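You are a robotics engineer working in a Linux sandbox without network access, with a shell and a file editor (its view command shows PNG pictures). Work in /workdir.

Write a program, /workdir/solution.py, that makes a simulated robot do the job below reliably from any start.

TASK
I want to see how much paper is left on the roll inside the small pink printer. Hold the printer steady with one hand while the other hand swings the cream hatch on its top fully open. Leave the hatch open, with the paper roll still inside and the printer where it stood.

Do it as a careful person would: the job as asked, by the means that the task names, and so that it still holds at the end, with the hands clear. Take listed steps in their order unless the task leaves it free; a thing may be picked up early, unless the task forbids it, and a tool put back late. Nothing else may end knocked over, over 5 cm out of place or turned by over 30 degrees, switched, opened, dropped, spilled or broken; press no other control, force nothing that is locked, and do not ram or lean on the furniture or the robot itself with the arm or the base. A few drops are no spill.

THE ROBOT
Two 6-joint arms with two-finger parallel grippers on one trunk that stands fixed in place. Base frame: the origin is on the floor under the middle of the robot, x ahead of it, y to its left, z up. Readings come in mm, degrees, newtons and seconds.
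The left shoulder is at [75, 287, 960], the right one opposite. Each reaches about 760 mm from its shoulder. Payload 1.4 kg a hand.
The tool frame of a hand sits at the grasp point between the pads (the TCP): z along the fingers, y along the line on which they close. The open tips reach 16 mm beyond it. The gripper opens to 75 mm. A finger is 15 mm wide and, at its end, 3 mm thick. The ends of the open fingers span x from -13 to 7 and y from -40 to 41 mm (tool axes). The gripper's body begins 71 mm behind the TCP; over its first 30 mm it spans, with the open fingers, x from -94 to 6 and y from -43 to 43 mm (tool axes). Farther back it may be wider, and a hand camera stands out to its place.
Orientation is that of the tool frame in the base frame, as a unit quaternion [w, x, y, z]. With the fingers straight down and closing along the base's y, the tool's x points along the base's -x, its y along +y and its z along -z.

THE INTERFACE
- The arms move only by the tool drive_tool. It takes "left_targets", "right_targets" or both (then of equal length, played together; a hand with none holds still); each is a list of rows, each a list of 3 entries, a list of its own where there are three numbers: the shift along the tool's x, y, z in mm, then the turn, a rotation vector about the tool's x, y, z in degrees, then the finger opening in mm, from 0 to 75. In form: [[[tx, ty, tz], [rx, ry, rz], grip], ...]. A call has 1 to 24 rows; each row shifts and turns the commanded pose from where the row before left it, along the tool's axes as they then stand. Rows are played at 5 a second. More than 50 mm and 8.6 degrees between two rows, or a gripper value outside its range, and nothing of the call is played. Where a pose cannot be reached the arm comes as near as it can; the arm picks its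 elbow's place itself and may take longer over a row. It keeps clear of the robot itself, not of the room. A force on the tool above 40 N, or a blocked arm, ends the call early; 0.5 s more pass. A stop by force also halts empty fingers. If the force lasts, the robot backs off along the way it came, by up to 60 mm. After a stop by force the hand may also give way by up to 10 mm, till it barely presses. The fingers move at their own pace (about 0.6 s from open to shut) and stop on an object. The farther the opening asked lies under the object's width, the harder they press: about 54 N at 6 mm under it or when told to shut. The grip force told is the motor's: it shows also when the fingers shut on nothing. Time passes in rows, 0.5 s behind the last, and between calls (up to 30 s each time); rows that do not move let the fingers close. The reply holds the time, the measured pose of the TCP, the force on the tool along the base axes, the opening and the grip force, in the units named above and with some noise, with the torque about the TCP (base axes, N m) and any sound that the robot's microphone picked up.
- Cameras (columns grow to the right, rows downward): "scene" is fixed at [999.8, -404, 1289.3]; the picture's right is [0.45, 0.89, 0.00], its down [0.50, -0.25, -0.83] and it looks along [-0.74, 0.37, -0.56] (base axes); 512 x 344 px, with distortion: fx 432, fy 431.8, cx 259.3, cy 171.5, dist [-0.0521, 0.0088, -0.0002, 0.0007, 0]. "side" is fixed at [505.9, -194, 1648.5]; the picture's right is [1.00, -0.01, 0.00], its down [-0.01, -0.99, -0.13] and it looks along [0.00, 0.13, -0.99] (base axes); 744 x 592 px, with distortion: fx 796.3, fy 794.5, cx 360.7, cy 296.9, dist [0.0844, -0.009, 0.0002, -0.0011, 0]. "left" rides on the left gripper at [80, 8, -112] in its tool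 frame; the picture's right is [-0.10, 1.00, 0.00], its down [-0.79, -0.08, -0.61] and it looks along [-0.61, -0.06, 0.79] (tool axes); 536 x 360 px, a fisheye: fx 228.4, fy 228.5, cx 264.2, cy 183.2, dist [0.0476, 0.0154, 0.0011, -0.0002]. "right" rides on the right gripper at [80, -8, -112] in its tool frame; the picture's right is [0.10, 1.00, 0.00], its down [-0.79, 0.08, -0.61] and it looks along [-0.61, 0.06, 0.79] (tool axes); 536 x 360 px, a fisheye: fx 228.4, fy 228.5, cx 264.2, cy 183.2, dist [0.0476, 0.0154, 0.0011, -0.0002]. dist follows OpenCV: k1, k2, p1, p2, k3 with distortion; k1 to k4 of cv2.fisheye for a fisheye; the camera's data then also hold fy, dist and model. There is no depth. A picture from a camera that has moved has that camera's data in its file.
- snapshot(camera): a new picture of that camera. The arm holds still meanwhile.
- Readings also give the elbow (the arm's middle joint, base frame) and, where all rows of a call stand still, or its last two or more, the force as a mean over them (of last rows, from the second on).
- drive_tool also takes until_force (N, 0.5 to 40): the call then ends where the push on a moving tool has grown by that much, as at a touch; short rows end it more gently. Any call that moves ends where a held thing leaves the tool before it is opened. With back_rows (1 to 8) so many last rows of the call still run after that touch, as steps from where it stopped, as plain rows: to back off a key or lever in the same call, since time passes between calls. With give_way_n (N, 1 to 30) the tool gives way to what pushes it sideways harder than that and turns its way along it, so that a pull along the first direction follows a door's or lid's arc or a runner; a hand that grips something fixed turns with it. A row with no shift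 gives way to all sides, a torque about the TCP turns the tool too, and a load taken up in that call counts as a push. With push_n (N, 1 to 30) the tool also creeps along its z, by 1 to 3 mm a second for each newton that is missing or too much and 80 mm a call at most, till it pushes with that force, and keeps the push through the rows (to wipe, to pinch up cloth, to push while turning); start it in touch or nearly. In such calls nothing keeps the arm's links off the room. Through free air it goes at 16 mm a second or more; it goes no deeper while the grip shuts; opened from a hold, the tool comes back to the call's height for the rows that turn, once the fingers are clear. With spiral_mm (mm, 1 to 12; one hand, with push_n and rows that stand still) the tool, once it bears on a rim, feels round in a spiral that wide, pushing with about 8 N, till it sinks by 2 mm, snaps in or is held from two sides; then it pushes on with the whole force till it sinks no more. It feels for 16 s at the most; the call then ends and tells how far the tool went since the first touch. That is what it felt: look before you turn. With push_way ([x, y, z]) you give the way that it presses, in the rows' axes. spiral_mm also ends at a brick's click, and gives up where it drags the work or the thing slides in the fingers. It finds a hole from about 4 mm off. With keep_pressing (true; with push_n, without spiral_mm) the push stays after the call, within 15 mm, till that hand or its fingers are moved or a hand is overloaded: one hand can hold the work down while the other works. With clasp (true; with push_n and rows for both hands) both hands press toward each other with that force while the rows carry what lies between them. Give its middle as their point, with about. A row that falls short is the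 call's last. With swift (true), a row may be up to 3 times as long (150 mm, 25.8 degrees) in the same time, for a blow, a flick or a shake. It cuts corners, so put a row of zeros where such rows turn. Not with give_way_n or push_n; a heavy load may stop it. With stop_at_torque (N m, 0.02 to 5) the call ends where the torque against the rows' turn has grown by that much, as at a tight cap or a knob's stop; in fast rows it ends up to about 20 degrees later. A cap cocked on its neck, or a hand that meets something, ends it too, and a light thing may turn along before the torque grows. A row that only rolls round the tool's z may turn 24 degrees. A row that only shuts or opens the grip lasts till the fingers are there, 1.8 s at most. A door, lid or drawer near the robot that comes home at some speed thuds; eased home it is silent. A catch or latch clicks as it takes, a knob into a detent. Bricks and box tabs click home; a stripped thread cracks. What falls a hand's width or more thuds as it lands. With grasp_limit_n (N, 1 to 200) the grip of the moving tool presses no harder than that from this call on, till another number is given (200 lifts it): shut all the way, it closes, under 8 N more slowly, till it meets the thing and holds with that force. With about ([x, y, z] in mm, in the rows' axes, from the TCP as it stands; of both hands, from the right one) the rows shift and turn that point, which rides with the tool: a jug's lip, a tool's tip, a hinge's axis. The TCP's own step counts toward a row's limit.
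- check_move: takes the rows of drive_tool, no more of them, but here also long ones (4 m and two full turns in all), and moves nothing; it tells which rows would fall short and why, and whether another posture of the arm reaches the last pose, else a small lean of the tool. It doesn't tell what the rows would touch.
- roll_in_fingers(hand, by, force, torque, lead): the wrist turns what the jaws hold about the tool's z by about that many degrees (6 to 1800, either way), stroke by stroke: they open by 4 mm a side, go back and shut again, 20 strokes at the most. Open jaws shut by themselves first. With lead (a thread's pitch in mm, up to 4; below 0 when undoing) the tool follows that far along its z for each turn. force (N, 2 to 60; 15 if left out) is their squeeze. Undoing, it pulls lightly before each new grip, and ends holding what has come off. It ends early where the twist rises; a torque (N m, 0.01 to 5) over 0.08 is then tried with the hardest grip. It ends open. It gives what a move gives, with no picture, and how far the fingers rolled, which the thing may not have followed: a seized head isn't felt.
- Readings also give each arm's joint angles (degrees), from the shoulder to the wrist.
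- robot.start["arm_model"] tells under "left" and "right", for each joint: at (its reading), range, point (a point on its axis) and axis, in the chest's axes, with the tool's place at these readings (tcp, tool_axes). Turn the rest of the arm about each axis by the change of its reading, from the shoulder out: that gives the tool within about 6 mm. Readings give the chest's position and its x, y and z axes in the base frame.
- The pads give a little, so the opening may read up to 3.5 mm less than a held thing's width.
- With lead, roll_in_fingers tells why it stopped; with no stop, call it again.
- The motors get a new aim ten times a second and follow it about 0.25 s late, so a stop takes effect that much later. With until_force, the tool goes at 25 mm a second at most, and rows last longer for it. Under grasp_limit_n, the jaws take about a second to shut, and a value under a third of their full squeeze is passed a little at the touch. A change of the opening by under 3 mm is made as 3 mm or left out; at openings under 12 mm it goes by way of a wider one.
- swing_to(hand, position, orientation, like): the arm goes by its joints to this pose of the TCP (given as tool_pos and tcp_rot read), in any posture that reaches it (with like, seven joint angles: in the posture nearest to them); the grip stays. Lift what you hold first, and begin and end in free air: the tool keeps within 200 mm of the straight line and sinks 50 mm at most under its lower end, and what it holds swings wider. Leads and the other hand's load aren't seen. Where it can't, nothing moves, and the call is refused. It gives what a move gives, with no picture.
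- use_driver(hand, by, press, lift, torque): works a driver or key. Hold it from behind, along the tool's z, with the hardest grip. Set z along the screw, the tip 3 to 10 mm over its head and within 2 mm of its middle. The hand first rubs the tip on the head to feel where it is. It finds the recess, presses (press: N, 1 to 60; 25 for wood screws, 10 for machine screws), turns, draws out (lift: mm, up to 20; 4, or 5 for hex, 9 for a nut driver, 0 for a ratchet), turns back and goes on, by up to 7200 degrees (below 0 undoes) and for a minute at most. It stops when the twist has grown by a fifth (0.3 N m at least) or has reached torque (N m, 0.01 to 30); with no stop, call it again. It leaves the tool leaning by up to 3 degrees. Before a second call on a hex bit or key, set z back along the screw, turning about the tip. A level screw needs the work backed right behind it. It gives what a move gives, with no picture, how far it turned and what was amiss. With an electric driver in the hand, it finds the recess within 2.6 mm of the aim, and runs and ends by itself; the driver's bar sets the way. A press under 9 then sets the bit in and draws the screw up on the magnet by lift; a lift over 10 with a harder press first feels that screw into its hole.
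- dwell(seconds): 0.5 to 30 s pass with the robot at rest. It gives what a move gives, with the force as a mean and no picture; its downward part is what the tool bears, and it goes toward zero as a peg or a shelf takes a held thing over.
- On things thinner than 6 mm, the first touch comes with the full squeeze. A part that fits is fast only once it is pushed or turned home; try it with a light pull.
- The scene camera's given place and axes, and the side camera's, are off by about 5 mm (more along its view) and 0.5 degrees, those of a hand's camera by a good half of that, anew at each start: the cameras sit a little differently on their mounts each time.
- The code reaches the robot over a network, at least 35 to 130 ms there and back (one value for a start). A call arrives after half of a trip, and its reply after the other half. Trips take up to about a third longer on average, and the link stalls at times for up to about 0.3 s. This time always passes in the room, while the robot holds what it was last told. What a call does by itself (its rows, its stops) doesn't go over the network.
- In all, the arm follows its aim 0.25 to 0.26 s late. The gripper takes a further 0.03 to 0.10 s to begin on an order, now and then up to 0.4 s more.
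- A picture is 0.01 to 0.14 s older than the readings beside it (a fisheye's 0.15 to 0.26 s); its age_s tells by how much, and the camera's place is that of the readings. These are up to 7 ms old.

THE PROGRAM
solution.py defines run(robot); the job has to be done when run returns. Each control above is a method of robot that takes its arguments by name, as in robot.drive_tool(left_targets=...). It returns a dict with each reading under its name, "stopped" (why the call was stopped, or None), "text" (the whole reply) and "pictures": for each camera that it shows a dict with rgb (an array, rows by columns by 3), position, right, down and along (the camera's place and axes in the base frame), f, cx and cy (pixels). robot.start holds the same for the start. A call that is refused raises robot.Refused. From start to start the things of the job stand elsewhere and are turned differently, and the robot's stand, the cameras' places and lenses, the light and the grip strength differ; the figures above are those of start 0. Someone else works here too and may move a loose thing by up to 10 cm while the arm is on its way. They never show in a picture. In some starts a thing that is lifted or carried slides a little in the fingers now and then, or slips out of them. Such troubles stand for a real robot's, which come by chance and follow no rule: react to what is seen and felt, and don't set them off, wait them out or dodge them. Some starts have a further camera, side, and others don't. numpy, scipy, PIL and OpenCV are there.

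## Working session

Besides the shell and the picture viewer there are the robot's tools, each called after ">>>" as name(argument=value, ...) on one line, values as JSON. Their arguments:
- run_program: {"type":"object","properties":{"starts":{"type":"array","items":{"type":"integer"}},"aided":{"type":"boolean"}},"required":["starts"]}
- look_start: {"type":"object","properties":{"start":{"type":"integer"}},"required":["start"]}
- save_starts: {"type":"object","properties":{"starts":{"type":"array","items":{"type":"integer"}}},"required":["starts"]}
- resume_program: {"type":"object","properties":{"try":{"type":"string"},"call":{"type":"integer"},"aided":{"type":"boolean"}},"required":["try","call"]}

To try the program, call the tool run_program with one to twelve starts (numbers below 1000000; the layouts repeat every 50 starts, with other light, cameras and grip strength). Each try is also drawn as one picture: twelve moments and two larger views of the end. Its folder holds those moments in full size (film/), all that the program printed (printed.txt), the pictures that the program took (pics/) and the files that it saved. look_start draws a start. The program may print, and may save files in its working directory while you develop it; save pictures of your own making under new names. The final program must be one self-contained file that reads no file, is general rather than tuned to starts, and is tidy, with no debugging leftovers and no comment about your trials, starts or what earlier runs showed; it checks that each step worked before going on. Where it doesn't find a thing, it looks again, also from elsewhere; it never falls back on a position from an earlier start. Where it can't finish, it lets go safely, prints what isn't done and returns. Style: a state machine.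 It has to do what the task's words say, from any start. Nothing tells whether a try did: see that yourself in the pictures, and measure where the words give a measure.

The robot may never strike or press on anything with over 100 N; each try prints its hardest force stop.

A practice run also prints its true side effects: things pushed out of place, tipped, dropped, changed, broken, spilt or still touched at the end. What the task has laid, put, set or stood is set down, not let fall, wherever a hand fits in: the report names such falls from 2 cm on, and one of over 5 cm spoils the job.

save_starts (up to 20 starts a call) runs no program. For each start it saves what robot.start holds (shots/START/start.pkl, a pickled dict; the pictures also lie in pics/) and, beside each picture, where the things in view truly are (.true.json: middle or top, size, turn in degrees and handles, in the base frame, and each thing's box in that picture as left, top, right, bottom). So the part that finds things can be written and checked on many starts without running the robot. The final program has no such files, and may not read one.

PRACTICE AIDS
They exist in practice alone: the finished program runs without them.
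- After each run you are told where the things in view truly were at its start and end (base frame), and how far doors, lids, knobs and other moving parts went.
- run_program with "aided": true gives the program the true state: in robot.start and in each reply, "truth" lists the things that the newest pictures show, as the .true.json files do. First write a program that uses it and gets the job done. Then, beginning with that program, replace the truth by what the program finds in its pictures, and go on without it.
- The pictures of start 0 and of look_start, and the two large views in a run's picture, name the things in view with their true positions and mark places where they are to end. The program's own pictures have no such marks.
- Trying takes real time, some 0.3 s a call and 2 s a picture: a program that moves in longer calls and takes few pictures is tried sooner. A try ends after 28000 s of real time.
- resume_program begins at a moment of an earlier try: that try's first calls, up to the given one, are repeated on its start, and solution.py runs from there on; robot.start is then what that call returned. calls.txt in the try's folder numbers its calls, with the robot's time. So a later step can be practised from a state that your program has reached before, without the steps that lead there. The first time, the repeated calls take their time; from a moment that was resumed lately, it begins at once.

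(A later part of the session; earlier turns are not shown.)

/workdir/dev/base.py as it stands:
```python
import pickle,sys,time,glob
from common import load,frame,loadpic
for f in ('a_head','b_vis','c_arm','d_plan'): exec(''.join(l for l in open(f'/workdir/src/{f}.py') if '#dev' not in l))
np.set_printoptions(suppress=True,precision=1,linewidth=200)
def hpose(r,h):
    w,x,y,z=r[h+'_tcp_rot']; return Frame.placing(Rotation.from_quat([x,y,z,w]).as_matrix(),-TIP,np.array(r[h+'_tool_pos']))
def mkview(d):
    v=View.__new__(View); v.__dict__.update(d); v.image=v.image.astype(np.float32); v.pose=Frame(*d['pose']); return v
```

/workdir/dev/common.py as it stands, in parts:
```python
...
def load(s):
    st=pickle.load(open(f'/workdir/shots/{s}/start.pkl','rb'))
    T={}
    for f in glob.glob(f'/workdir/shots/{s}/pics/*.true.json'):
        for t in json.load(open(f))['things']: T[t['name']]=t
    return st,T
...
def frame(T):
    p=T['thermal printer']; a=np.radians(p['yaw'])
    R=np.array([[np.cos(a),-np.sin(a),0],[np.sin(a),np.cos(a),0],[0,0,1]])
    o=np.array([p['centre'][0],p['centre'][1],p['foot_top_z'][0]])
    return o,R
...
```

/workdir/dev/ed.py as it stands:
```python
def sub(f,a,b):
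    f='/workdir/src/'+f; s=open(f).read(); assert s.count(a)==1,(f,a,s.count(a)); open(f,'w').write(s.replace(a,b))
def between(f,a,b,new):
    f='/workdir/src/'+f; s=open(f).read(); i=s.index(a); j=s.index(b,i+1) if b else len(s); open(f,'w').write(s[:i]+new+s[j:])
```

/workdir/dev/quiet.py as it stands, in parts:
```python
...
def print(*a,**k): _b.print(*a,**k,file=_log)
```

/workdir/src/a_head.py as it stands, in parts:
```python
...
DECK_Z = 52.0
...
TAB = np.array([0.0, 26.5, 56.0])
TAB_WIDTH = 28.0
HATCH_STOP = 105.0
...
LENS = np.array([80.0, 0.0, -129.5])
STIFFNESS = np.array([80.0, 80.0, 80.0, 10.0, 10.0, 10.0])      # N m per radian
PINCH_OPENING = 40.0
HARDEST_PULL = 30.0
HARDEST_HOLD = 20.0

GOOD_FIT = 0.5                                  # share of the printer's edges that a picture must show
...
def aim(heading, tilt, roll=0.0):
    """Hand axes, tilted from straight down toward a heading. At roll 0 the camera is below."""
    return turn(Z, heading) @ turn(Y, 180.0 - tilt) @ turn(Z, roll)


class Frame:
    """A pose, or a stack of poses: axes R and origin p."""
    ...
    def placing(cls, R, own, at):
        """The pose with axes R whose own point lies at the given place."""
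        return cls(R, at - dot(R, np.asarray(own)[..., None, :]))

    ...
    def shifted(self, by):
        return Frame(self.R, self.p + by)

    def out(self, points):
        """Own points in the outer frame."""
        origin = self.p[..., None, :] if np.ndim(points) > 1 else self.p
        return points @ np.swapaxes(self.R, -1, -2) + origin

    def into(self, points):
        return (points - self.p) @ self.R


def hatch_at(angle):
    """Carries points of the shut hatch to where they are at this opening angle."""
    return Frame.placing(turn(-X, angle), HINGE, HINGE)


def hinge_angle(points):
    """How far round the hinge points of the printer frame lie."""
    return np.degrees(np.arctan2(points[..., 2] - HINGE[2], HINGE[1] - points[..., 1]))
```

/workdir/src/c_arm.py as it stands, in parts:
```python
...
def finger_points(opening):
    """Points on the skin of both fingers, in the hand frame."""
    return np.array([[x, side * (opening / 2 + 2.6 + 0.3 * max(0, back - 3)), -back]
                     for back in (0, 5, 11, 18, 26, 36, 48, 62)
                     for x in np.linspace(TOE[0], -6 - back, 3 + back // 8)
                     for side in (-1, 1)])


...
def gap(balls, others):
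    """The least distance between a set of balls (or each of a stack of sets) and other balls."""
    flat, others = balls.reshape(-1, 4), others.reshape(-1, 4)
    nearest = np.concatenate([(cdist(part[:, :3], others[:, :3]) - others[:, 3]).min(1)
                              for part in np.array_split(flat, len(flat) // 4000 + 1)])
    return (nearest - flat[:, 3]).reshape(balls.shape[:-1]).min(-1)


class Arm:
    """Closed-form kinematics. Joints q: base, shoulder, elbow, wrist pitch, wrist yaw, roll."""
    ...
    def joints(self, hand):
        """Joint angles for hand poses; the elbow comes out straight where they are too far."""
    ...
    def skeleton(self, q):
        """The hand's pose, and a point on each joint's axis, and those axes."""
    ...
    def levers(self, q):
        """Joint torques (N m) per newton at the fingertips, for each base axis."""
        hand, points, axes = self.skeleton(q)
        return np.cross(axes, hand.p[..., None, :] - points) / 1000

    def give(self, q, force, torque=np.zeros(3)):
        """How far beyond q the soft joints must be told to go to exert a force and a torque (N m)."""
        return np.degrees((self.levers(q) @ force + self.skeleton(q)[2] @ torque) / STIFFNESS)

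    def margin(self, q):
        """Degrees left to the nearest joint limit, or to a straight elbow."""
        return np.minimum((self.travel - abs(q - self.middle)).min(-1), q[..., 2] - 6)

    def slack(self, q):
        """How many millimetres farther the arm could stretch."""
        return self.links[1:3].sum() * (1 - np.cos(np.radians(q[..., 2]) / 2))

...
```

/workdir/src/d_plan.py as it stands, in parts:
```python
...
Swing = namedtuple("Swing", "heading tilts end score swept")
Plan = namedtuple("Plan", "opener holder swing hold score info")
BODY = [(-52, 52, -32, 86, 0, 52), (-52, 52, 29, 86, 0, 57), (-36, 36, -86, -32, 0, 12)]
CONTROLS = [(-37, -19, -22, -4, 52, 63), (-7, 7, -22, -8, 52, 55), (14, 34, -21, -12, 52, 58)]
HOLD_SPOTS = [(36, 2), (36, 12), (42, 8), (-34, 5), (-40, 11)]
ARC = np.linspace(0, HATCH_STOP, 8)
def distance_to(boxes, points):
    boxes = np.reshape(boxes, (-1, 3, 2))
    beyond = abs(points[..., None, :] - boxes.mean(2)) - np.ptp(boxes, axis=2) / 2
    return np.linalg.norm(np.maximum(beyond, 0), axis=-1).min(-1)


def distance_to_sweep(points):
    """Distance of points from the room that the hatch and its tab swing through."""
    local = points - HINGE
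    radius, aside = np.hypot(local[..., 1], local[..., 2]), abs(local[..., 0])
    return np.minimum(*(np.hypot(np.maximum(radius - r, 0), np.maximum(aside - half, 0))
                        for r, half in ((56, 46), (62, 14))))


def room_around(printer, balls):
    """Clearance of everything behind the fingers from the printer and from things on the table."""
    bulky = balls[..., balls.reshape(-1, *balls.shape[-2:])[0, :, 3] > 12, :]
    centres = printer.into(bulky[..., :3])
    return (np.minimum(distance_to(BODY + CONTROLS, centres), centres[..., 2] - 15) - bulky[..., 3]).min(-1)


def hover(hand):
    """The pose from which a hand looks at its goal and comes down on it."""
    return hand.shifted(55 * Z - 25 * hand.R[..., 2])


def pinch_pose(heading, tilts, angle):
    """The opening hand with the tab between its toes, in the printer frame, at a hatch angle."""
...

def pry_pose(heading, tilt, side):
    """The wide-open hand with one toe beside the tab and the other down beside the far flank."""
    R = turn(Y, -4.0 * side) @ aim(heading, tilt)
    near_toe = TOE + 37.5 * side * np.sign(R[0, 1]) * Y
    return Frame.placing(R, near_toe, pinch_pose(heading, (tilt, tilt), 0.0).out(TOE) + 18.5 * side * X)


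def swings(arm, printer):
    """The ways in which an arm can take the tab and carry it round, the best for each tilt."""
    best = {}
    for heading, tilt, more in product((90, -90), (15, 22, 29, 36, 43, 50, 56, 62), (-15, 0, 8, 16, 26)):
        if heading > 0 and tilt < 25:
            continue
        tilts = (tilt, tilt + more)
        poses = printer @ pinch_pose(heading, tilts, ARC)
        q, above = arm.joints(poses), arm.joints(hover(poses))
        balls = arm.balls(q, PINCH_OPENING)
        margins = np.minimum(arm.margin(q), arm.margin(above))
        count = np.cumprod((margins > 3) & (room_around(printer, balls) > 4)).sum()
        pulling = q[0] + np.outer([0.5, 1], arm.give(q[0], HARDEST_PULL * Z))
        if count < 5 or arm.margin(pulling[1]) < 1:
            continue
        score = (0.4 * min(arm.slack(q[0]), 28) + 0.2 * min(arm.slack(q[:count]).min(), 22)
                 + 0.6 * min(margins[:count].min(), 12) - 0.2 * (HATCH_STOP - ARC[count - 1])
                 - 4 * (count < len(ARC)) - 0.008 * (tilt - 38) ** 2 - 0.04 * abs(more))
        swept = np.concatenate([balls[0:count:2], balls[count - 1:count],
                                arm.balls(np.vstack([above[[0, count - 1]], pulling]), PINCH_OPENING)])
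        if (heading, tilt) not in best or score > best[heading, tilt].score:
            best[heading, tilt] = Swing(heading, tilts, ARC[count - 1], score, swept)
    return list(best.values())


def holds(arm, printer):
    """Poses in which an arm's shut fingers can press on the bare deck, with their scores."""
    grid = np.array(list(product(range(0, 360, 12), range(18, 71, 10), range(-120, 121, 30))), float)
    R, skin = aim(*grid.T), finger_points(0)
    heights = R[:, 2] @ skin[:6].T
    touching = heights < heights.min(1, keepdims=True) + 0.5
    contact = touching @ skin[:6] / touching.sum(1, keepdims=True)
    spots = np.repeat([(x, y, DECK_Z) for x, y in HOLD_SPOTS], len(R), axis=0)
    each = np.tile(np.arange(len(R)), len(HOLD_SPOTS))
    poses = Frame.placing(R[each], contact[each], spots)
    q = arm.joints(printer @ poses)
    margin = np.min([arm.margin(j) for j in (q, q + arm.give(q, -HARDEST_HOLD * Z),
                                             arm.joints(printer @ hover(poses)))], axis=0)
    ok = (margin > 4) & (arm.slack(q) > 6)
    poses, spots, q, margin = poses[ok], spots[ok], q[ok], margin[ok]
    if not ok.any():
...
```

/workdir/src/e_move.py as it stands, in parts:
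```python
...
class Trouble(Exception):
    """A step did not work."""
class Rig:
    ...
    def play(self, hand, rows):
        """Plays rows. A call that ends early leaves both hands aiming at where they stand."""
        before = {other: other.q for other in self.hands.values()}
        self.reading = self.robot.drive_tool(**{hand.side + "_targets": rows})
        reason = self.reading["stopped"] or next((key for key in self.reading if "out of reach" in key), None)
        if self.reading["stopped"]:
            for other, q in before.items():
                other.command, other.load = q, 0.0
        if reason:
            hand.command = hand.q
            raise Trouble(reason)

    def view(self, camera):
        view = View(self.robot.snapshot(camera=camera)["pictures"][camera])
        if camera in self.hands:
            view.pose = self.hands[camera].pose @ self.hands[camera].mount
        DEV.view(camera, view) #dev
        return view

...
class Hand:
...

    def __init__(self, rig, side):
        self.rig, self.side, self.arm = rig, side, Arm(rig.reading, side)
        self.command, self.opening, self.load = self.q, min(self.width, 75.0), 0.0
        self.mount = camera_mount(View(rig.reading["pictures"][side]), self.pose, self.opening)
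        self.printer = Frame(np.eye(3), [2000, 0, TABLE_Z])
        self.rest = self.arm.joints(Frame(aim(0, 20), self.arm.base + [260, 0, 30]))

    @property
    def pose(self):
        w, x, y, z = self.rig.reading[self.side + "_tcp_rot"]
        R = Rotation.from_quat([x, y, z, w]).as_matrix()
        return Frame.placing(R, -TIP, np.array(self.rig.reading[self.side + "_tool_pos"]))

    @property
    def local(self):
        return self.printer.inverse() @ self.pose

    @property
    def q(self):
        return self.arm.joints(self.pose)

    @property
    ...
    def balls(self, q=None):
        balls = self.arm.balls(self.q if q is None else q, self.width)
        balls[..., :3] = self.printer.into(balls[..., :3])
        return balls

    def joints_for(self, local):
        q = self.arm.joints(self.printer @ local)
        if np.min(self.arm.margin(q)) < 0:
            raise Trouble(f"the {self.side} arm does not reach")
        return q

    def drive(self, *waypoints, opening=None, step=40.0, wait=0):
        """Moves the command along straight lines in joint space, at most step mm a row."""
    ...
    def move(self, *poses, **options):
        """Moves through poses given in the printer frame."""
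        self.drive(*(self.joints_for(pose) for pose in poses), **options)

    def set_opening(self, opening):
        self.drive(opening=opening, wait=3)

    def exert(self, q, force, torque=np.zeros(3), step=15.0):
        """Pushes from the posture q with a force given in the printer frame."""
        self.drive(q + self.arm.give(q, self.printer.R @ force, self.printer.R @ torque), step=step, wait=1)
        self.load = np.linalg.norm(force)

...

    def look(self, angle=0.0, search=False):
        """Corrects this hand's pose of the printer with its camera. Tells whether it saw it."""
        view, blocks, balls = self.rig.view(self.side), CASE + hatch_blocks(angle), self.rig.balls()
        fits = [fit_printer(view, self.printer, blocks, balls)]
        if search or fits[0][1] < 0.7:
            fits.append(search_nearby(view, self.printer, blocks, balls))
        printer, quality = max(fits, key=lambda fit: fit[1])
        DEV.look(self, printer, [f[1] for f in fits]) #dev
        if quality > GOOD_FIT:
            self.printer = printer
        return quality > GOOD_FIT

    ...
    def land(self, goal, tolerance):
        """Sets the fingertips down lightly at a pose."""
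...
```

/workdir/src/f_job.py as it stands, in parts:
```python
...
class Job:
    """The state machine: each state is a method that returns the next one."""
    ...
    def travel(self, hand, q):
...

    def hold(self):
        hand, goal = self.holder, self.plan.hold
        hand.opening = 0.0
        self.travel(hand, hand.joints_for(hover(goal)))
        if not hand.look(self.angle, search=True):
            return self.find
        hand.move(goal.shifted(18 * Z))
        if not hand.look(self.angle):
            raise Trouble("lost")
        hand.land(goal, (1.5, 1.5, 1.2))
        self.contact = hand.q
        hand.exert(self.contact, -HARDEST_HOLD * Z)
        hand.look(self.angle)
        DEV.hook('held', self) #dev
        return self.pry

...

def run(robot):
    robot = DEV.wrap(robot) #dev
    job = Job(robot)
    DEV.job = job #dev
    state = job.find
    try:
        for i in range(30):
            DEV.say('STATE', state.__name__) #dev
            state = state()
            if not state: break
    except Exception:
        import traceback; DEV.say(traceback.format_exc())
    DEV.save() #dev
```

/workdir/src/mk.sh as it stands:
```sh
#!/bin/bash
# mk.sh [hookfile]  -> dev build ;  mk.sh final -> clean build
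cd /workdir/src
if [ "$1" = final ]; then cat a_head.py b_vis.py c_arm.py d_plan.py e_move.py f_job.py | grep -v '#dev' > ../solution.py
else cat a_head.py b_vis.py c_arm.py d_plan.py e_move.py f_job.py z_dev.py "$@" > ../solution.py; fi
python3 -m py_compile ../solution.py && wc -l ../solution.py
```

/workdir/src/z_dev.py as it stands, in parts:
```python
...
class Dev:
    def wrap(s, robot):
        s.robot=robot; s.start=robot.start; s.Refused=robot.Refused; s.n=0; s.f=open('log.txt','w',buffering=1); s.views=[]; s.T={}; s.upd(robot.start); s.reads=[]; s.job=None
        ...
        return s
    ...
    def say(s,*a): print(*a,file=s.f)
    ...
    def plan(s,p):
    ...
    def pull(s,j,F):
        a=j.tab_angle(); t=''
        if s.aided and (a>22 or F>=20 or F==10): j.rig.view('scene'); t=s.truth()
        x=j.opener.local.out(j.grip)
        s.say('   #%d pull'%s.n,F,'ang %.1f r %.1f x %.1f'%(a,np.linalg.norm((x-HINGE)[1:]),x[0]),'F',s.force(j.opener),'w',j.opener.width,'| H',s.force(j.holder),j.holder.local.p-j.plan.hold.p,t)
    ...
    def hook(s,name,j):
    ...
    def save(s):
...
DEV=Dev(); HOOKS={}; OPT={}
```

View /workdir/runs/007_start24/film.png

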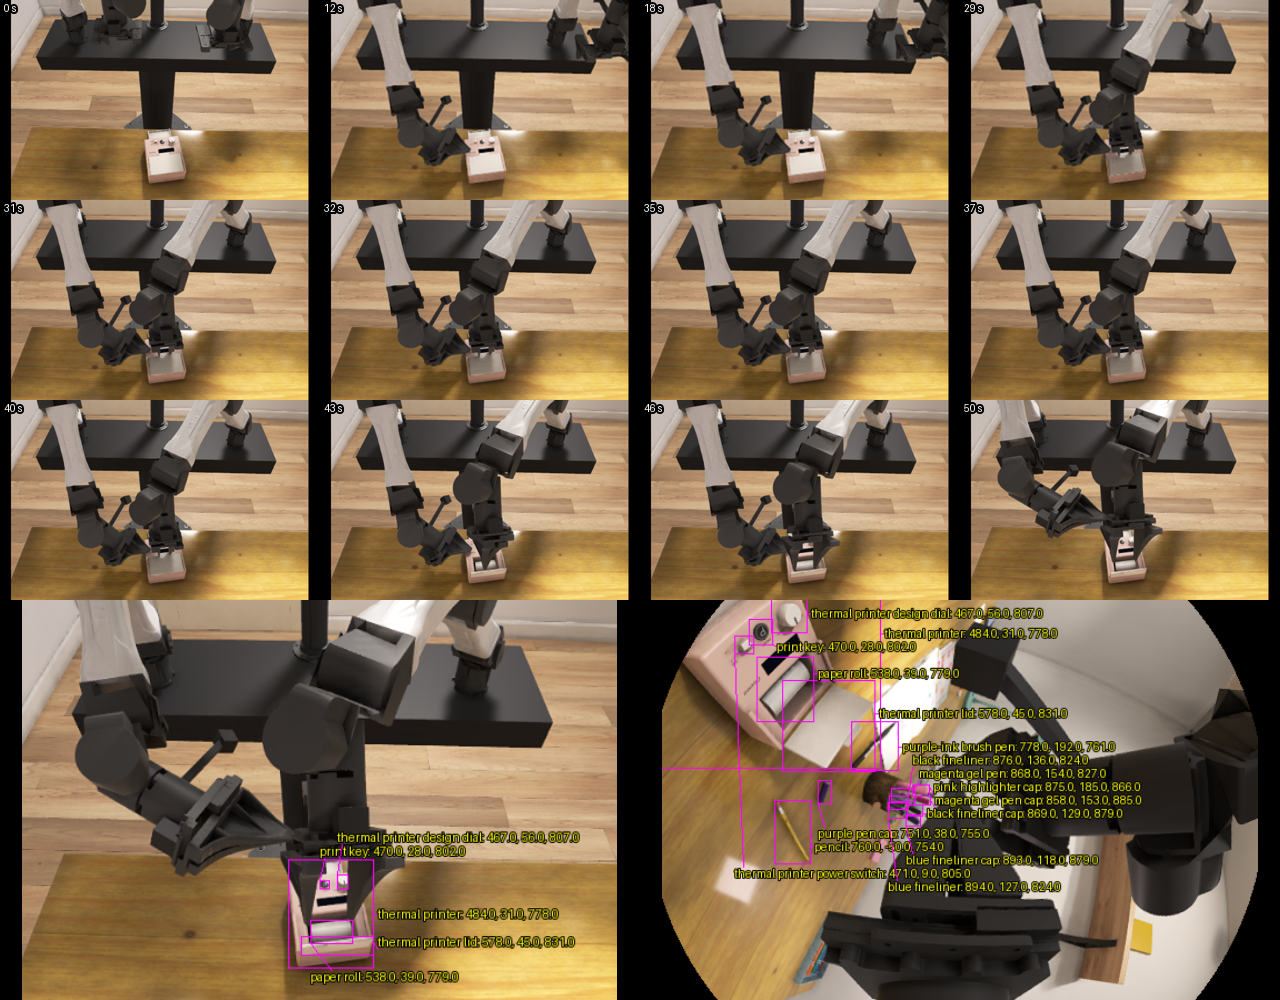

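```bash
cd /workdir/dev; cat > t.py <<'E'
from ed import *
sub('a_head.py',"""HARDEST_PULL = 30.0
HARDEST_HOLD = 20.0
""","""MOST_GIVE = np.array([13.0, 13.0, 13.0, 31.0, 31.0, 31.0])       # a joint lagging more counts as blocked
MOST_FORCE = 32.0
""")
sub('c_arm.py',"""    def margin(self, q):
""","""    def strength(self, q):
        \"\"\"The largest vertical force that the arm is asked for in this posture.\"\"\"
        return 1 / np.maximum((abs(self.give(q, Z)) / MOST_GIVE).max(-1), 1 / MOST_FORCE)

    def margin(self, q):
""")
sub('d_plan.py',"HOLD_SPOTS = [(36, 2), (36, 12), (42, 8), (-34, 5), (-40, 11)]","HOLD_SPOTS = [(-40, 11), (-34, 5), (-22, 4), (-11, 2), (0, 2), (10, 2), (20, 3), (28, 5), (36, 10), (42, 8)]")
between('d_plan.py','def pry_pose','def swings','')
between('d_plan.py','def swings',None,'''def swings(arm, printer):
    """The ways in which an arm can take the tab and carry it round, the best for each tilt."""
    best = {}
    for heading, tilt, more in product((90, -90), (15, 22, 29, 36, 43, 50, 56, 62), (-15, 0, 8, 16, 26)):
        if heading > 0 and tilt < 25:
            continue
        tilts = (tilt, tilt + more)
        poses = printer @ pinch_pose(heading, tilts, ARC)
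        q, above = arm.joints(poses), arm.joints(hover(poses))
        balls = arm.balls(q, PINCH_OPENING)
        margins = np.minimum(arm.margin(q), arm.margin(above))
        count = np.cumprod((margins > 3) & (room_around(printer, balls) > 4)).sum()
        pulling = q[0] + np.outer([0.5, 1], arm.give(q[0], arm.strength(q[0]) * Z))
        if count < 5 or arm.margin(pulling[1]) < 1:
            continue
        score = (0.4 * min(arm.slack(q[0]), 28) + 0.2 * min(arm.slack(q[:count]).min(), 22)
                 + 0.6 * min(margins[:count].min(), 12) - 0.2 * (HATCH_STOP - ARC[count - 1])
                 - 4 * (count < len(ARC)) - 0.008 * (tilt - (38 if heading > 0 else 25)) ** 2 - 0.04 * abs(more))
        swept = np.concatenate([balls[0:count:2], balls[count - 1:count],
                                arm.balls(np.vstack([above[[0, count - 1]], pulling]), PINCH_OPENING)])
        if (heading, tilt) not in best or score > best[heading, tilt].score:
            best[heading, tilt] = Swing(heading, tilts, ARC[count - 1], score, swept)
    return list(best.values())


def holds(arm, printer):
    """Poses in which an arm's shut fingers can press on the bare deck, with their scores."""
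    grid = np.array(list(product(range(0, 360, 12), range(18, 71, 10), range(-120, 121, 30))), float)
    R, skin = aim(*grid.T), finger_points(0)
    heights = R[:, 2] @ skin[:6].T
    touching = heights < heights.min(1, keepdims=True) + 0.5
    contact = touching @ skin[:6] / touching.sum(1, keepdims=True)
    spots = np.repeat([(x, y, DECK_Z) for x, y in HOLD_SPOTS], len(R), axis=0)
    each = np.tile(np.arange(len(R)), len(HOLD_SPOTS))
    poses = Frame.placing(R[each], contact[each], spots)
    q = arm.joints(printer @ poses)
    pressing = q - arm.strength(q)[:, None] * arm.give(q, Z)
    margin = np.min([arm.margin(j) for j in (q, pressing, arm.joints(printer @ hover(poses)))], axis=0)
    ok = (margin > 4) & (arm.slack(q) > 6)
    poses, spots, q, margin = poses[ok], spots[ok], q[ok], margin[ok]
    if not ok.any():
        return poses, np.zeros(0)
    points = poses.out(skin)
    clear = np.minimum(distance_to(CONTROLS + BODY[1:], points), distance_to_sweep(points)).min(1)
    room = room_around(printer, arm.balls(q, 0))
    score = (2.0 * np.minimum(bearable_pull(spots, arm.strength(q)), 25) + 1.5 * np.minimum(clear, 8)
             + 0.2 * np.minimum(room, 25) + 0.4 * np.minimum(arm.slack(q), 35)
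             + 0.6 * np.minimum(margin, 14) + 0.08 * np.minimum(poses.out(LENS)[:, 2], 115))
    ok = (clear > 3.5) & (room > 5)
    return poses[ok], score[ok]


def bearable_pull(spots, press):
    """The pull on the tab at which the printer would tip, sideways or over its tray."""
    return np.minimum(10 + press * (48 - abs(spots[..., 0])) / 62, 2.7 + press * (82 + spots[..., 1]) / 108)


def make_plan(arms, printers):
    """Shares out the two roles so that both arms reach and keep clear of each other."""
    best, padding = None, [1, 1, 1, 1.2]
    for opener, holder in (("left", "right"), ("right", "left")):
        options = sorted(swings(arms[opener], printers[opener]), key=lambda s: -s.score)
        if not options:
            continue
        arm = arms[holder]
        poses, scores = holds(arm, printers[holder])
        if not len(scores):
            continue
        balls = arm.balls(arm.joints(printers[holder] @ poses), 0) * padding
        for swing in options:
            left = np.flatnonzero(scores + swing.score > (best.score if best else -np.inf))
            apart = np.full(len(left), 15.0)
            for other in swing.swept * padding:
                if len(left):
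                    apart = np.minimum(apart, gap(balls[left], other))
                    left, apart = left[apart > 1], apart[apart > 1]
            if len(left):
                total = scores[left] + swing.score - 0.06 * (15 - apart) ** 2
                i = total.argmax()
                if best is None or total[i] > best.score:
                    best = Plan(opener, holder, swing, poses[left[i]], total[i], apart[i])
    return best


''')
E
python3 t.py; cat > tplan.py <<'E'
from base import *
st,_=load(0); arms={h:Arm(st,h) for h in ('left','right')}
for s in range(35):
    o,P=frame(load(s)[1]); pr=Frame(P,o); t=time.time(); p=make_plan(arms,dict(left=pr,right=pr)); t=time.time()-t
    if p is None: print(s,None); continue
    z=p.hold.R[:,2]; a=arms[p.holder]; q=a.joints(pr@p.hold); H=a.strength(q)
    gl=[gap(a.balls(q+a.give(q,-f*Z),0),p.swing.swept) for f in (8,16,H)]
    pts=p.hold.out(finger_points(0)); c=pts[pts[:,2]<pts[:,2].min()+.5].mean(0)
    q0=arms[p.opener].joints(pr@pinch_pose(p.swing.heading,p.swing.tilts,np.array([0,p.swing.end])))
    print(s,o[:2],round(np.degrees(np.arctan2(P[1,0],P[0,0]))),p.opener[0],p.swing[0],p.swing[1],int(p.swing[2]),'sl',arms[p.opener].slack(q0),'F%.0f'%arms[p.opener].strength(q0[0]),'|',c[:2],'az %.0f t %.0f xz %.1f'%(np.degrees(np.arctan2(z[1],z[0])),np.degrees(np.arccos(-z[2])),p.hold.R[2,0]),'sl %.0f H %.0f cap %.0f'%(a.slack(q),H,bearable_pull(c,H)),'gap %.0f'%p.info,round(min(gl)),'%.1fs'%t)
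E
python3 tplan.py
```

```text
0 [576. -91.] -111 r 90 (36, 52) 105 sl [35.7 26.8] F32 | [-40.  11.] az 48 t 68 xz -0.5 sl 58 H 29 cap 14 gap 12 58 0.9s
1 [568. -89.] -169 l 90 (62, 78) 90 sl [32.5 20.1] F29 | [36. 10.] az 168 t 68 xz -0.0 sl 208 H 32 cap 16 gap 5 54 0.6s
2 [517. -67.] -135 r 90 (36, 62) 105 sl [38.  54.6] F32 | [28.  5.] az 144 t 68 xz -0.0 sl 47 H 32 cap 20 gap 8 44 1.0s
3 [609.  58.] 105 r -90 (43, 43) 105 sl [31.6 89.3] F30 | [20.  3.] az -168 t 68 xz -0.5 sl 86 H 32 cap 24 gap 10 41 0.7s
4 [586. -92.] 9 l -90 (56, 56) 105 sl [22.6 48.5] F30 | [10.  2.] az 36 t 48 xz -0.4 sl 93 H 32 cap 28 gap 13 34 0.5s
5 [599.  35.] 125 r -90 (43, 43) 105 sl [ 60.8 124.6] F31 | [20.  3.] az 168 t 58 xz -0.4 sl 66 H 32 cap 24 gap 11 41 0.6s
6 [506. -47.] 166 r -90 (50, 50) 105 sl [137.6 147.1] F32 | [20.  3.] az 144 t 48 xz -0.4 sl 143 H 32 cap 24 gap 11 49 1.0s
7 [492.  -3.] 143 r -90 (36, 36) 105 sl [131.7 181.2] F32 | [20.  3.] az 156 t 58 xz -0.4 sl 183 H 32 cap 24 gap 9 42 0.6s
8 [461.   0.] 157 r -90 (36, 36) 105 sl [141. 177.] F32 | [20.  3.] az 156 t 58 xz -0.4 sl 243 H 29 cap 23 gap 11 50 1.0s
9 [550. 109.] -21 r 90 (62, 70) 105 sl [55.2  8.6] F28 | [-40.  11.] az -12 t 58 xz -0.0 sl 273 H 24 cap 13 gap 8 73 0.6s
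10 [460.  44.] -138 l 90 (36, 36) 105 sl [136.3  50.5] F32 | [28.  5.] az 132 t 68 xz -0.5 sl 226 H 31 cap 20 gap 6 50 0.5s
11 [500. -41.] -32 r 90 (36, 44) 105 sl [94.7 48.8] F32 | [-40.  11.] az -12 t 58 xz -0.0 sl 241 H 25 cap 13 gap 11 75 0.5s
12 [531.  58.] 118 r -90 (50, 50) 105 sl [128.7 191. ] F32 | [20.  3.] az 156 t 48 xz -0.4 sl 50 H 32 cap 24 gap 11 28 0.7s
13 [ 593. -103.] 140 r -90 (36, 36) 105 sl [ 76.3 118.3] F32 | [20.  3.] az 156 t 58 xz -0.4 sl 44 H 29 cap 23 gap 11 49 0.4s
14 [482.  20.] -18 r 90 (36, 44) 105 sl [70.2 28.6] F32 | [-40.  11.] az -12 t 58 xz -0.0 sl 280 H 27 cap 13 gap 11 68 0.7s
15 [591.  69.] -53 r 90 (62, 70) 105 sl [67.1  8.9] F26 | [-40.  11.] az 24 t 58 xz -0.0 sl 188 H 28 cap 14 gap 7 58 0.7s
16 [590. 126.] 99 r -90 (56, 56) 105 sl [35.  84.2] F28 | [20.  3.] az 180 t 58 xz -0.7 sl 30 H 32 cap 24 gap 8 13 0.6s
17 [552.  94.] -154 l 90 (29, 45) 105 sl [37.4 27. ] F32 | [28.  5.] az 144 t 68 xz -0.5 sl 120 H 32 cap 20 gap 6 59 0.4s
18 [612.  81.] -112 l 90 (43, 59) 105 sl [51.8 28.3] F30 | [28.  5.] az 156 t 58 xz -0.0 sl 85 H 28 cap 19 gap 5 61 0.4s
19 [ 461. -117.] -69 r 90 (36, 36) 105 sl [172.5  83.1] F32 | [-40.  11.] az 24 t 58 xz -0.0 sl 202 H 26 cap 13 gap 11 69 0.8s
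20 [546.  36.] 70 r -90 (50, 50) 105 sl [38.2 42.7] F32 | [28.  5.] az -156 t 68 xz -0.0 sl 40 H 32 cap 20 gap 5 22 0.7s
21 [536. -39.] -124 l 90 (36, 62) 105 sl [31.8 48.1] F31 | [28.  5.] az 156 t 58 xz -0.0 sl 223 H 27 cap 19 gap 7 56 0.8s
22 [490.   9.] 29 l -90 (56, 56) 105 sl [198.  240.5] F32 | [20.  3.] az 24 t 58 xz -0.4 sl 162 H 32 cap 24 gap 8 33 0.6s
23 [472.  60.] 164 r -90 (36, 36) 105 sl [ 92.3 129.3] F32 | [20.  3.] az 156 t 58 xz -0.4 sl 267 H 29 cap 23 gap 11 49 1.1s
24 [484.  30.] -81 l 90 (36, 36) 105 sl [90.1 23.6] F32 | [28.  5.] az 156 t 58 xz -0.0 sl 126 H 32 cap 20 gap 7 35 0.9s
25 [513.   4.] -151 l 90 (29, 45) 105 sl [37.6 23.7] F32 | [28.  5.] az 132 t 68 xz -0.5 sl 188 H 32 cap 20 gap 7 51 0.5s
26 [541. -76.] -101 l 90 (43, 69) 105 sl [23.3 35.1] F30 | [28.  5.] az 156 t 68 xz -0.0 sl 175 H 32 cap 20 gap 7 48 0.9s
27 [ 462. -181.] -17 l -90 (62, 70) 105 sl [18.3 28.8] F31 | [20.  3.] az 96 t 28 xz -0.0 sl 88 H 32 cap 24 gap 7 17 0.9s
28 [500.  14.] 63 l -90 (50, 50) 105 sl [196.4 256.3] F32 | [20.  3.] az 24 t 58 xz -0.4 sl 59 H 32 cap 24 gap 6 16 1.0s
29 [471. -26.] 77 r -90 (36, 36) 105 sl [118.9 132.9] F32 | [20.  3.] az -156 t 68 xz -0.0 sl 147 H 32 cap 24 gap 5 31 1.0s
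30 [ 619. -140.] 158 r -90 (50, 50) 105 sl [55.6 63.4] F32 | [20.  3.] az 168 t 58 xz -0.7 sl 39 H 27 cap 22 gap 8 38 0.3s
31 [465.   5.] -167 r -90 (43, 43) 105 sl [69.3 53.7] F32 | [20.  3.] az 144 t 48 xz 0.4 sl 225 H 32 cap 24 gap 10 54 1.1s
32 [434.   1.] -148 l 90 (36, 36) 105 sl [130.7  46.8] F32 | [36. 10.] az 168 t 58 xz -0.0 sl 272 H 32 cap 16 gap 9 49 0.6s
33 [592. -92.] 39 l -90 (56, 56) 105 sl [ 76.4 140.5] F29 | [10.  2.] az 24 t 48 xz -0.4 sl 44 H 32 cap 28 gap 13 17 0.4s
34 [504.  20.] 28 l -90 (56, 56) 105 sl [186.6 225.3] F32 | [20.  3.] az 24 t 58 xz -0.4 sl 146 H 31 cap 24 gap 9 34 0.5s
```

```bash
cd /workdir/dev; cat > t.py <<'E'
from ed import *
sub('e_move.py',"other.command, other.load = q, 0.0","other.command, other.anchor, other.pressure = q, None, 0.0")
sub('e_move.py',"view.pose = self.hands[camera].pose @ self.hands[camera].mount","hand = self.hands[camera]\n            view.pose = hand.arm.hand(hand.posture) @ hand.mount")
sub('e_move.py',"""        self.command, self.opening, self.load = self.q, min(self.width, 75.0), 0.0
""","""        self.command, self.opening = self.q, min(self.width, 75.0)
        self.anchor, self.pressure = None, 0.0
""")
sub('e_move.py',"""    @property
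    def width(self):""","""    @property
    def posture(self):
        \"\"\"The joints as read; while pressing, those at the first touch, as a load bends the arm.\"\"\"
        return self.q if self.anchor is None else self.anchor

    @property
    def width(self):""")
sub('e_move.py',"self.arm.balls(self.q if q is None else q, self.width)","self.arm.balls(self.posture if q is None else q, self.width)")
between('e_move.py',"    def exert(","    def look(",'''    def exert(self, q, force):
        """Pushes from the posture q with a force given in the printer frame."""
        self.drive(q + self.arm.give(q, self.printer.R @ force), step=15.0, wait=1)

    def press(self, force):
        """Presses straight down from where the fingertips first touched."""
        self.anchor = self.posture
        force = min(force, self.arm.strength(self.anchor))
        if force != self.pressure:
            self.exert(self.anchor, -force * Z @ self.printer.R)
            self.pressure = force

    def relax(self):
        """Takes all load off the hand."""
        self.drive(self.posture, step=25.0)
        self.anchor, self.pressure = None, 0.0

''')
sub('c_arm.py',"""    def give(self, q, force, torque=np.zeros(3)):
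        \"\"\"How far beyond q the soft joints must be told to go to exert a force and a torque (N m).\"\"\"
        return np.degrees((self.levers(q) @ force + self.skeleton(q)[2] @ torque) / STIFFNESS)""","""    def give(self, q, force):
        \"\"\"How far beyond q the soft joints must be told to go to exert a force.\"\"\"
        return np.degrees(self.levers(q) @ force / STIFFNESS)""")
sub('e_move.py',"-force * Z @ self.printer.R","-force * Z")
between('f_job.py',"    def hold(self):","def run(",'''    def approach(self, hand, goal, opening):
        """Brings the fingertips just above a pose, looking on the way."""
        hand.opening = opening
        self.travel(hand, hand.joints_for(hover(goal)))
        if not hand.look(self.angle, search=True):
            raise Trouble("lost")
        hand.move(goal.shifted(18 * Z))
        if not hand.look(self.angle):
            raise Trouble("lost")

    def hold(self):
        hand, goal = self.holder, self.plan.hold
        if hand.anchor is None:
            self.approach(hand, goal, 0.0)
            hand.land(goal, (1.5, 1.5, 1.2))
            hand.press(12.0)
            hand.look(self.angle)
        return self.pinch

    def pinch(self):
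        hand, swing = self.opener, self.plan.swing
        goal = pinch_pose(swing.heading, swing.tilts, self.angle)
        self.approach(hand, goal, PINCH_OPENING)
        hand.land(goal.shifted(-0.5 * Z), (2.0, 1.0, 1.2))
        hand.set_opening(18.0)
        hand.look(self.angle) #dev
        if abs(hand.width - TAB_WIDTH + 1) > 3:
            raise Trouble("the fingers missed the tab")
        self.grip = hand.local.into(hatch_at(self.angle).out(TAB))
        return self.swing if self.angle > 8 else self.unlatch

    def tab_angle(self):
        return hinge_angle(self.opener.local.out(self.grip)) - hinge_angle(TAB)

    def unlatch(self):
        hand, q = self.opener, self.opener.q
        way = Z + OPT.get('bias', 0) * (self.plan.swing.heading < 0) * Y
        for pull in np.arange(4, hand.arm.strength(q), 1.5):
            if self.holder.pressure < 1.2 * pull + 10:
                self.holder.press(1.2 * pull + 16)
            hand.exert(q, pull * way)
            DEV.pull(self, pull) #dev
            if self.tab_angle() > 22:
                return self.swing
        raise Trouble("the catch did not give")

    def swing(self):
        hand, swing = self.opener, self.plan.swing
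        hand.relax()
        DEV.hook('relaxed', self) #dev
        for _ in range(10):
            angle, tab = self.tab_angle(), hand.local.out(self.grip)
            lead = np.clip(HATCH_STOP - 8 - angle, 8, 25)
            R = pinch_pose(swing.heading, swing.tilts, angle + lead).R
            q = hand.arm.joints(hand.printer @ Frame.placing(R, self.grip, hatch_at(lead).out(tab)))
            q = q + hand.arm.give(q, 1.5 * hand.printer.R @ hatch_at(angle + lead).R @ Z)
            if hand.arm.margin(q) < 1 or (swing.end < HATCH_STOP and angle + lead > swing.end + 5):
                DEV.say('   out of reach', q) #dev
                break
            hand.drive(q, step=8.0)
            DEV.pull(self, 0) #dev
            if self.tab_angle() - angle < 3:
                break
        self.angle = min(self.tab_angle(), HATCH_STOP)
        return self.let_go

    def let_go(self):
        hand = self.opener
        hand.relax()
        hand.set_opening(PINCH_OPENING)
        here = hand.local
        hand.move(here.shifted(15 * Z), hover(here), step=15.0)
        DEV.hook('let_go', self) #dev
        return self.inspect

    def back_off(self):
        for hand in (self.opener, self.holder):
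            hand.relax()
            if hand is self.opener:
                hand.set_opening(PINCH_OPENING)
            here = hand.local
            if here.p[2] < 130:
                hand.move(here.shifted(15 * Z), hover(here), step=15.0)
        DEV.hook('let_go', self) #dev
        return self.inspect

    def inspect(self):
        self.angle = DEV.T['thermal printer lid']['now']
        return self.withdraw if self.angle > 101 else self.hold

    def withdraw(self):
        self.travel(self.opener, self.opener.rest)
        DEV.hook('end', self) #dev
        self.holder.relax()
        here = self.holder.local
        self.holder.move(here.shifted(15 * Z), hover(here), step=15.0)
        self.travel(self.holder, self.holder.rest)
        DEV.hook('end', self) #dev


''')
between('f_job.py',"def run(",None,'''def run(robot):
    robot = DEV.wrap(robot) #dev
    job = Job(robot)
    DEV.job = job #dev
    state = job.find
    troubles = 0
    try:
        for i in range(30):
            DEV.say('STATE', state.__name__) #dev
            try:
                state = state()
            except Trouble as trouble:
                DEV.say('TROUBLE', trouble)
                troubles += 1
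                state = job.back_off if troubles < 3 else None
            if not state: break
    except Exception:
        import traceback; DEV.say(traceback.format_exc())
    DEV.save() #dev


''')
sub('z_dev.py',"if s.aided and (a>22 or F>=20 or F==10)","if s.aided and (a>22 or F>=20 or F==13)")
E
python3 t.py; cd ../src; cat > x2.py <<'E'
HOOKS.update(let_go=DEV.allcams,end=DEV.allcams); OPT.update(bias=0.25)
E
./mk.sh x2.py
```

```text
1030 ../solution.py
```

>>> run_program(starts=[3,11,24,7], aided=true)

```text
start 3: the program ran to its end; ended at 128 s after 149 calls; force stops 0; side effects: none; picture: runs/011_start3/film.png
truly, at the start (base frame, mm): thermal printer middle [609.0, 58.0, 778.0], turned 105.0 degrees; thermal printer lid middle [554.0, 43.0, 805.0], turned to -0.0 degrees (shut 0.0, open 105.0); thermal printer power switch middle [621.0, 81.0, 805.0], slid to 0.0 (shut 0.0, open 10.0); print key middle [624.0, 62.0, 802.0], slid to -0.0 (shut 0.0, open 2.0); thermal printer design dial middle [629.0, 34.0, 807.0], turned to -0.0 degrees (shut -45.0, open 45.0)
truly, at the end (base frame, mm): thermal printer middle [609.0, 58.0, 778.0], turned 105.0 degrees; thermal printer lid middle [517.0, 33.0, 831.0], turned to 105.0 degrees (shut 0.0, open 105.0); paper roll middle [557.0, 44.0, 779.0], turned 105.0 degrees; thermal printer power switch middle [620.0, 80.0, 805.0], slid to 0.0 (shut 0.0, open 10.0); print key middle [623.0, 62.0, 802.0], slid to -0.0 (shut 0.0, open 2.0)
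truly, parts that move: thermal printer lid turns from 0 (shut) to 105 (open) degrees: -0 at the start, -0 to 105 on the way, 105 at the end; thermal printer power switch slides from 0 (shut) to 10 (open) mm: 0 at the start, 0 to 0 on the way, 0 at the end; print key slides from 0 (shut) to 2 (open) mm: -0 at the start, -0 to -0 on the way, -0 at the end; thermal printer design dial turns from -45 (shut) to 45 (open) degrees: -0 at the start, -0 to -0 on the way, 0 at the end; october page turns from 0 (shut) to 178 (open) degrees: -0 at the start, -0 to -0 on the way, -0 at the end; blank page turns from 0 (shut) to 178 (open) degrees: -0 at the start, -0 to -0 on the way, -0 at the end

start 11: the program ran to its end; ended at 88 s after 85 calls; force stops 0; side effects: printer is still touched; printer lid is still touched; picture: runs/011_start11/film.png
truly, at the start (base frame, mm): thermal printer middle [500.0, -41.0, 778.0], turned -32.0 degrees; thermal printer lid middle [530.0, 7.0, 805.0], turned to -0.0 degrees (shut 0.0, open 105.0); thermal printer design dial middle [470.0, -37.0, 807.0], turned to -0.0 degrees (shut -45.0, open 45.0); print key middle [492.0, -54.0, 802.0], slid to -0.0 (shut 0.0, open 2.0); thermal printer power switch middle [507.0, -65.0, 805.0], slid to 0.0 (shut 0.0, open 10.0)
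truly, at the end (base frame, mm): thermal printer middle [500.0, -41.0, 778.0], turned -32.0 degrees; thermal printer lid middle [530.0, 7.0, 805.0], turned to 0.0 degrees (shut 0.0, open 105.0); thermal printer design dial middle [469.0, -37.0, 807.0], turned to 0.0 degrees (shut -45.0, open 45.0); print key middle [492.0, -54.0, 802.0], slid to -0.0 (shut 0.0, open 2.0); thermal printer power switch middle [507.0, -66.0, 805.0], slid to 0.0 (shut 0.0, open 10.0); paper roll middle [528.0, 5.0, 779.0], turned -32.0 degrees; purple pen cap middle [751.0, -12.0, 755.0], turned 32.0 degrees; pencil middle [760.0, -100.0, 754.0], turned -12.0 degrees; purple-ink brush pen middle [778.0, 142.0, 761.0], turned -1.0 degrees; magenta gel pen cap middle [858.0, 103.0, 885.0], turned 67.0 degrees; black fineliner cap middle [869.0, 79.0, 879.0], turned 64.0 degrees; magenta gel pen middle [868.0, 104.0, 827.0], turned 67.0 degrees; black fineliner middle [876.0, 86.0, 824.0], turned 64.0 degrees; october page middle [805.0, 229.0, 757.0], turned to -0.0 degrees (shut 0.0, open 178.0); blank page middle [805.0, 229.0, 756.0], turned to -0.0 degrees (shut 0.0, open 178.0); bullet journal middle [805.0, 230.0, 753.0], turned -90.0 degrees
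truly, parts that move: thermal printer lid turns from 0 (shut) to 105 (open) degrees: -0 at the start, -0 to 0.1 on the way, 0 at the end; thermal printer design dial turns from -45 (shut) to 45 (open) degrees: -0 at the start, -0 to -0 on the way, 0 at the end; print key slides from 0 (shut) to 2 (open) mm: -0 at the start, -0 to -0 on the way, -0 at the end; thermal printer power switch slides from 0 (shut) to 10 (open) mm: 0 at the start, 0 to 0 on the way, 0 at the end; october page turns from 0 (shut) to 178 (open) degrees: -0 at the start, -0 to -0 on the way, -0 at the end; blank page turns from 0 (shut) to 178 (open) degrees: -0 at the start, -0 to -0 on the way, -0 at the end

start 24: the program ran to its end; ended at 116 s after 143 calls; force stops 0; side effects: none; picture: runs/011_start24/film.png
truly, at the start (base frame, mm): thermal printer middle [484.0, 30.0, 778.0], turned -81.0 degrees; thermal printer lid middle [541.0, 39.0, 805.0], turned to -0.0 degrees (shut 0.0, open 105.0); thermal printer design dial middle [467.0, 56.0, 807.0], turned to -0.0 degrees (shut -45.0, open 45.0); thermal printer power switch middle [471.0, 9.0, 805.0], slid to 0.0 (shut 0.0, open 10.0); print key middle [470.0, 28.0, 802.0], slid to -0.0 (shut 0.0, open 2.0)
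truly, at the end (base frame, mm): thermal printer middle [485.0, 31.0, 778.0], turned -81.0 degrees; thermal printer lid middle [578.0, 47.0, 831.0], turned to 105.0 degrees (shut 0.0, open 105.0); thermal printer design dial middle [467.0, 56.0, 807.0], turned to 0.0 degrees (shut -45.0, open 45.0); print key middle [470.0, 28.0, 802.0], slid to -0.0 (shut 0.0, open 2.0); thermal printer power switch middle [471.0, 9.0, 805.0], slid to 0.0 (shut 0.0, open 10.0); paper roll middle [537.0, 39.0, 779.0], turned -81.0 degrees
truly, parts that move: thermal printer lid turns from 0 (shut) to 105 (open) degrees: -0 at the start, -0 to 105 on the way, 105 at the end; thermal printer design dial turns from -45 (shut) to 45 (open) degrees: -0 at the start, -0 to -0 on the way, 0 at the end; thermal printer power switch slides from 0 (shut) to 10 (open) mm: 0 at the start, 0 to 0 on the way, 0 at the end; print key slides from 0 (shut) to 2 (open) mm: -0 at the start, -0 to -0 on the way, -0 at the end; october page turns from 0 (shut) to 178 (open) degrees: -0 at the start, -0 to -0 on the way, -0 at the end; blank page turns from 0 (shut) to 178 (open) degrees: -0 at the start, -0 to -0 on the way, -0 at the end

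start 7: the program ran to its end; ended at 120 s after 120 calls; force stops 0; side effects: printer is still touched; printer lid is still touched; picture: runs/011_start7/film.png
truly, at the start (base frame, mm): thermal printer middle [492.0, -3.0, 778.0], turned 143.0 degrees; thermal printer lid middle [458.0, -48.0, 805.0], turned to -0.0 degrees (shut 0.0, open 105.0); thermal printer power switch middle [487.0, 22.0, 805.0], slid to 0.0 (shut 0.0, open 10.0); print key middle [501.0, 9.0, 802.0], slid to -0.0 (shut 0.0, open 2.0); thermal printer design dial middle [522.0, -9.0, 807.0], turned to -0.0 degrees (shut -45.0, open 45.0)
truly, at the end (base frame, mm): thermal printer middle [490.0, -3.0, 779.0], turned 143.0 degrees; thermal printer lid middle [456.0, -49.0, 805.0], turned to 0.0 degrees (shut 0.0, open 105.0); thermal printer power switch middle [485.0, 22.0, 805.0], slid to 0.0 (shut 0.0, open 10.0); print key middle [499.0, 9.0, 802.0], slid to -0.0 (shut 0.0, open 2.0); thermal printer design dial middle [520.0, -10.0, 807.0], turned to 0.0 degrees (shut -45.0, open 45.0); purple pen cap middle [701.0, 38.0, 755.0], turned 32.0 degrees; pencil middle [710.0, -50.0, 754.0], turned -12.0 degrees; purple-ink brush pen middle [728.0, 192.0, 761.0], turned -1.0 degrees; black fineliner cap middle [819.0, 129.0, 879.0], turned 64.0 degrees; magenta gel pen middle [818.0, 154.0, 827.0], turned 67.0 degrees; black fineliner middle [826.0, 136.0, 824.0], turned 64.0 degrees; blue fineliner middle [844.0, 127.0, 824.0], turned 82.0 degrees; blue fineliner cap middle [843.0, 118.0, 879.0], turned 82.0 degrees; october page middle [755.0, 279.0, 757.0], turned to -0.0 degrees (shut 0.0, open 178.0); blank page middle [755.0, 279.0, 756.0], turned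 to -0.0 degrees (shut 0.0, open 178.0); bullet journal middle [755.0, 280.0, 753.0], turned -90.0 degrees
truly, parts that move: thermal printer lid turns from 0 (shut) to 105 (open) degrees: -0 at the start, -0 to 0.3 on the way, 0 at the end; thermal printer power switch slides from 0 (shut) to 10 (open) mm: 0 at the start, 0 to 0 on the way, 0 at the end; print key slides from 0 (shut) to 2 (open) mm: -0 at the start, -0 to -0 on the way, -0 at the end; thermal printer design dial turns from -45 (shut) to 45 (open) degrees: -0 at the start, -0 to -0 on the way, 0 at the end; october page turns from 0 (shut) to 178 (open) degrees: -0 at the start, -0 to -0 on the way, -0 at the end; blank page turns from 0 (shut) to 178 (open) degrees: -0 at the start, -0 to -0 on the way, -0 at the end; tracker page turns from 0 (shut) to 124 (open) degrees: -0.3 at the start, -0.3 to -0.3 on the way, -0.3 at the end; tracker page fold turns from 0 (shut) to 60 (open) degrees: 0 at the start, 0 to 0 on the way, 0 at the end
```

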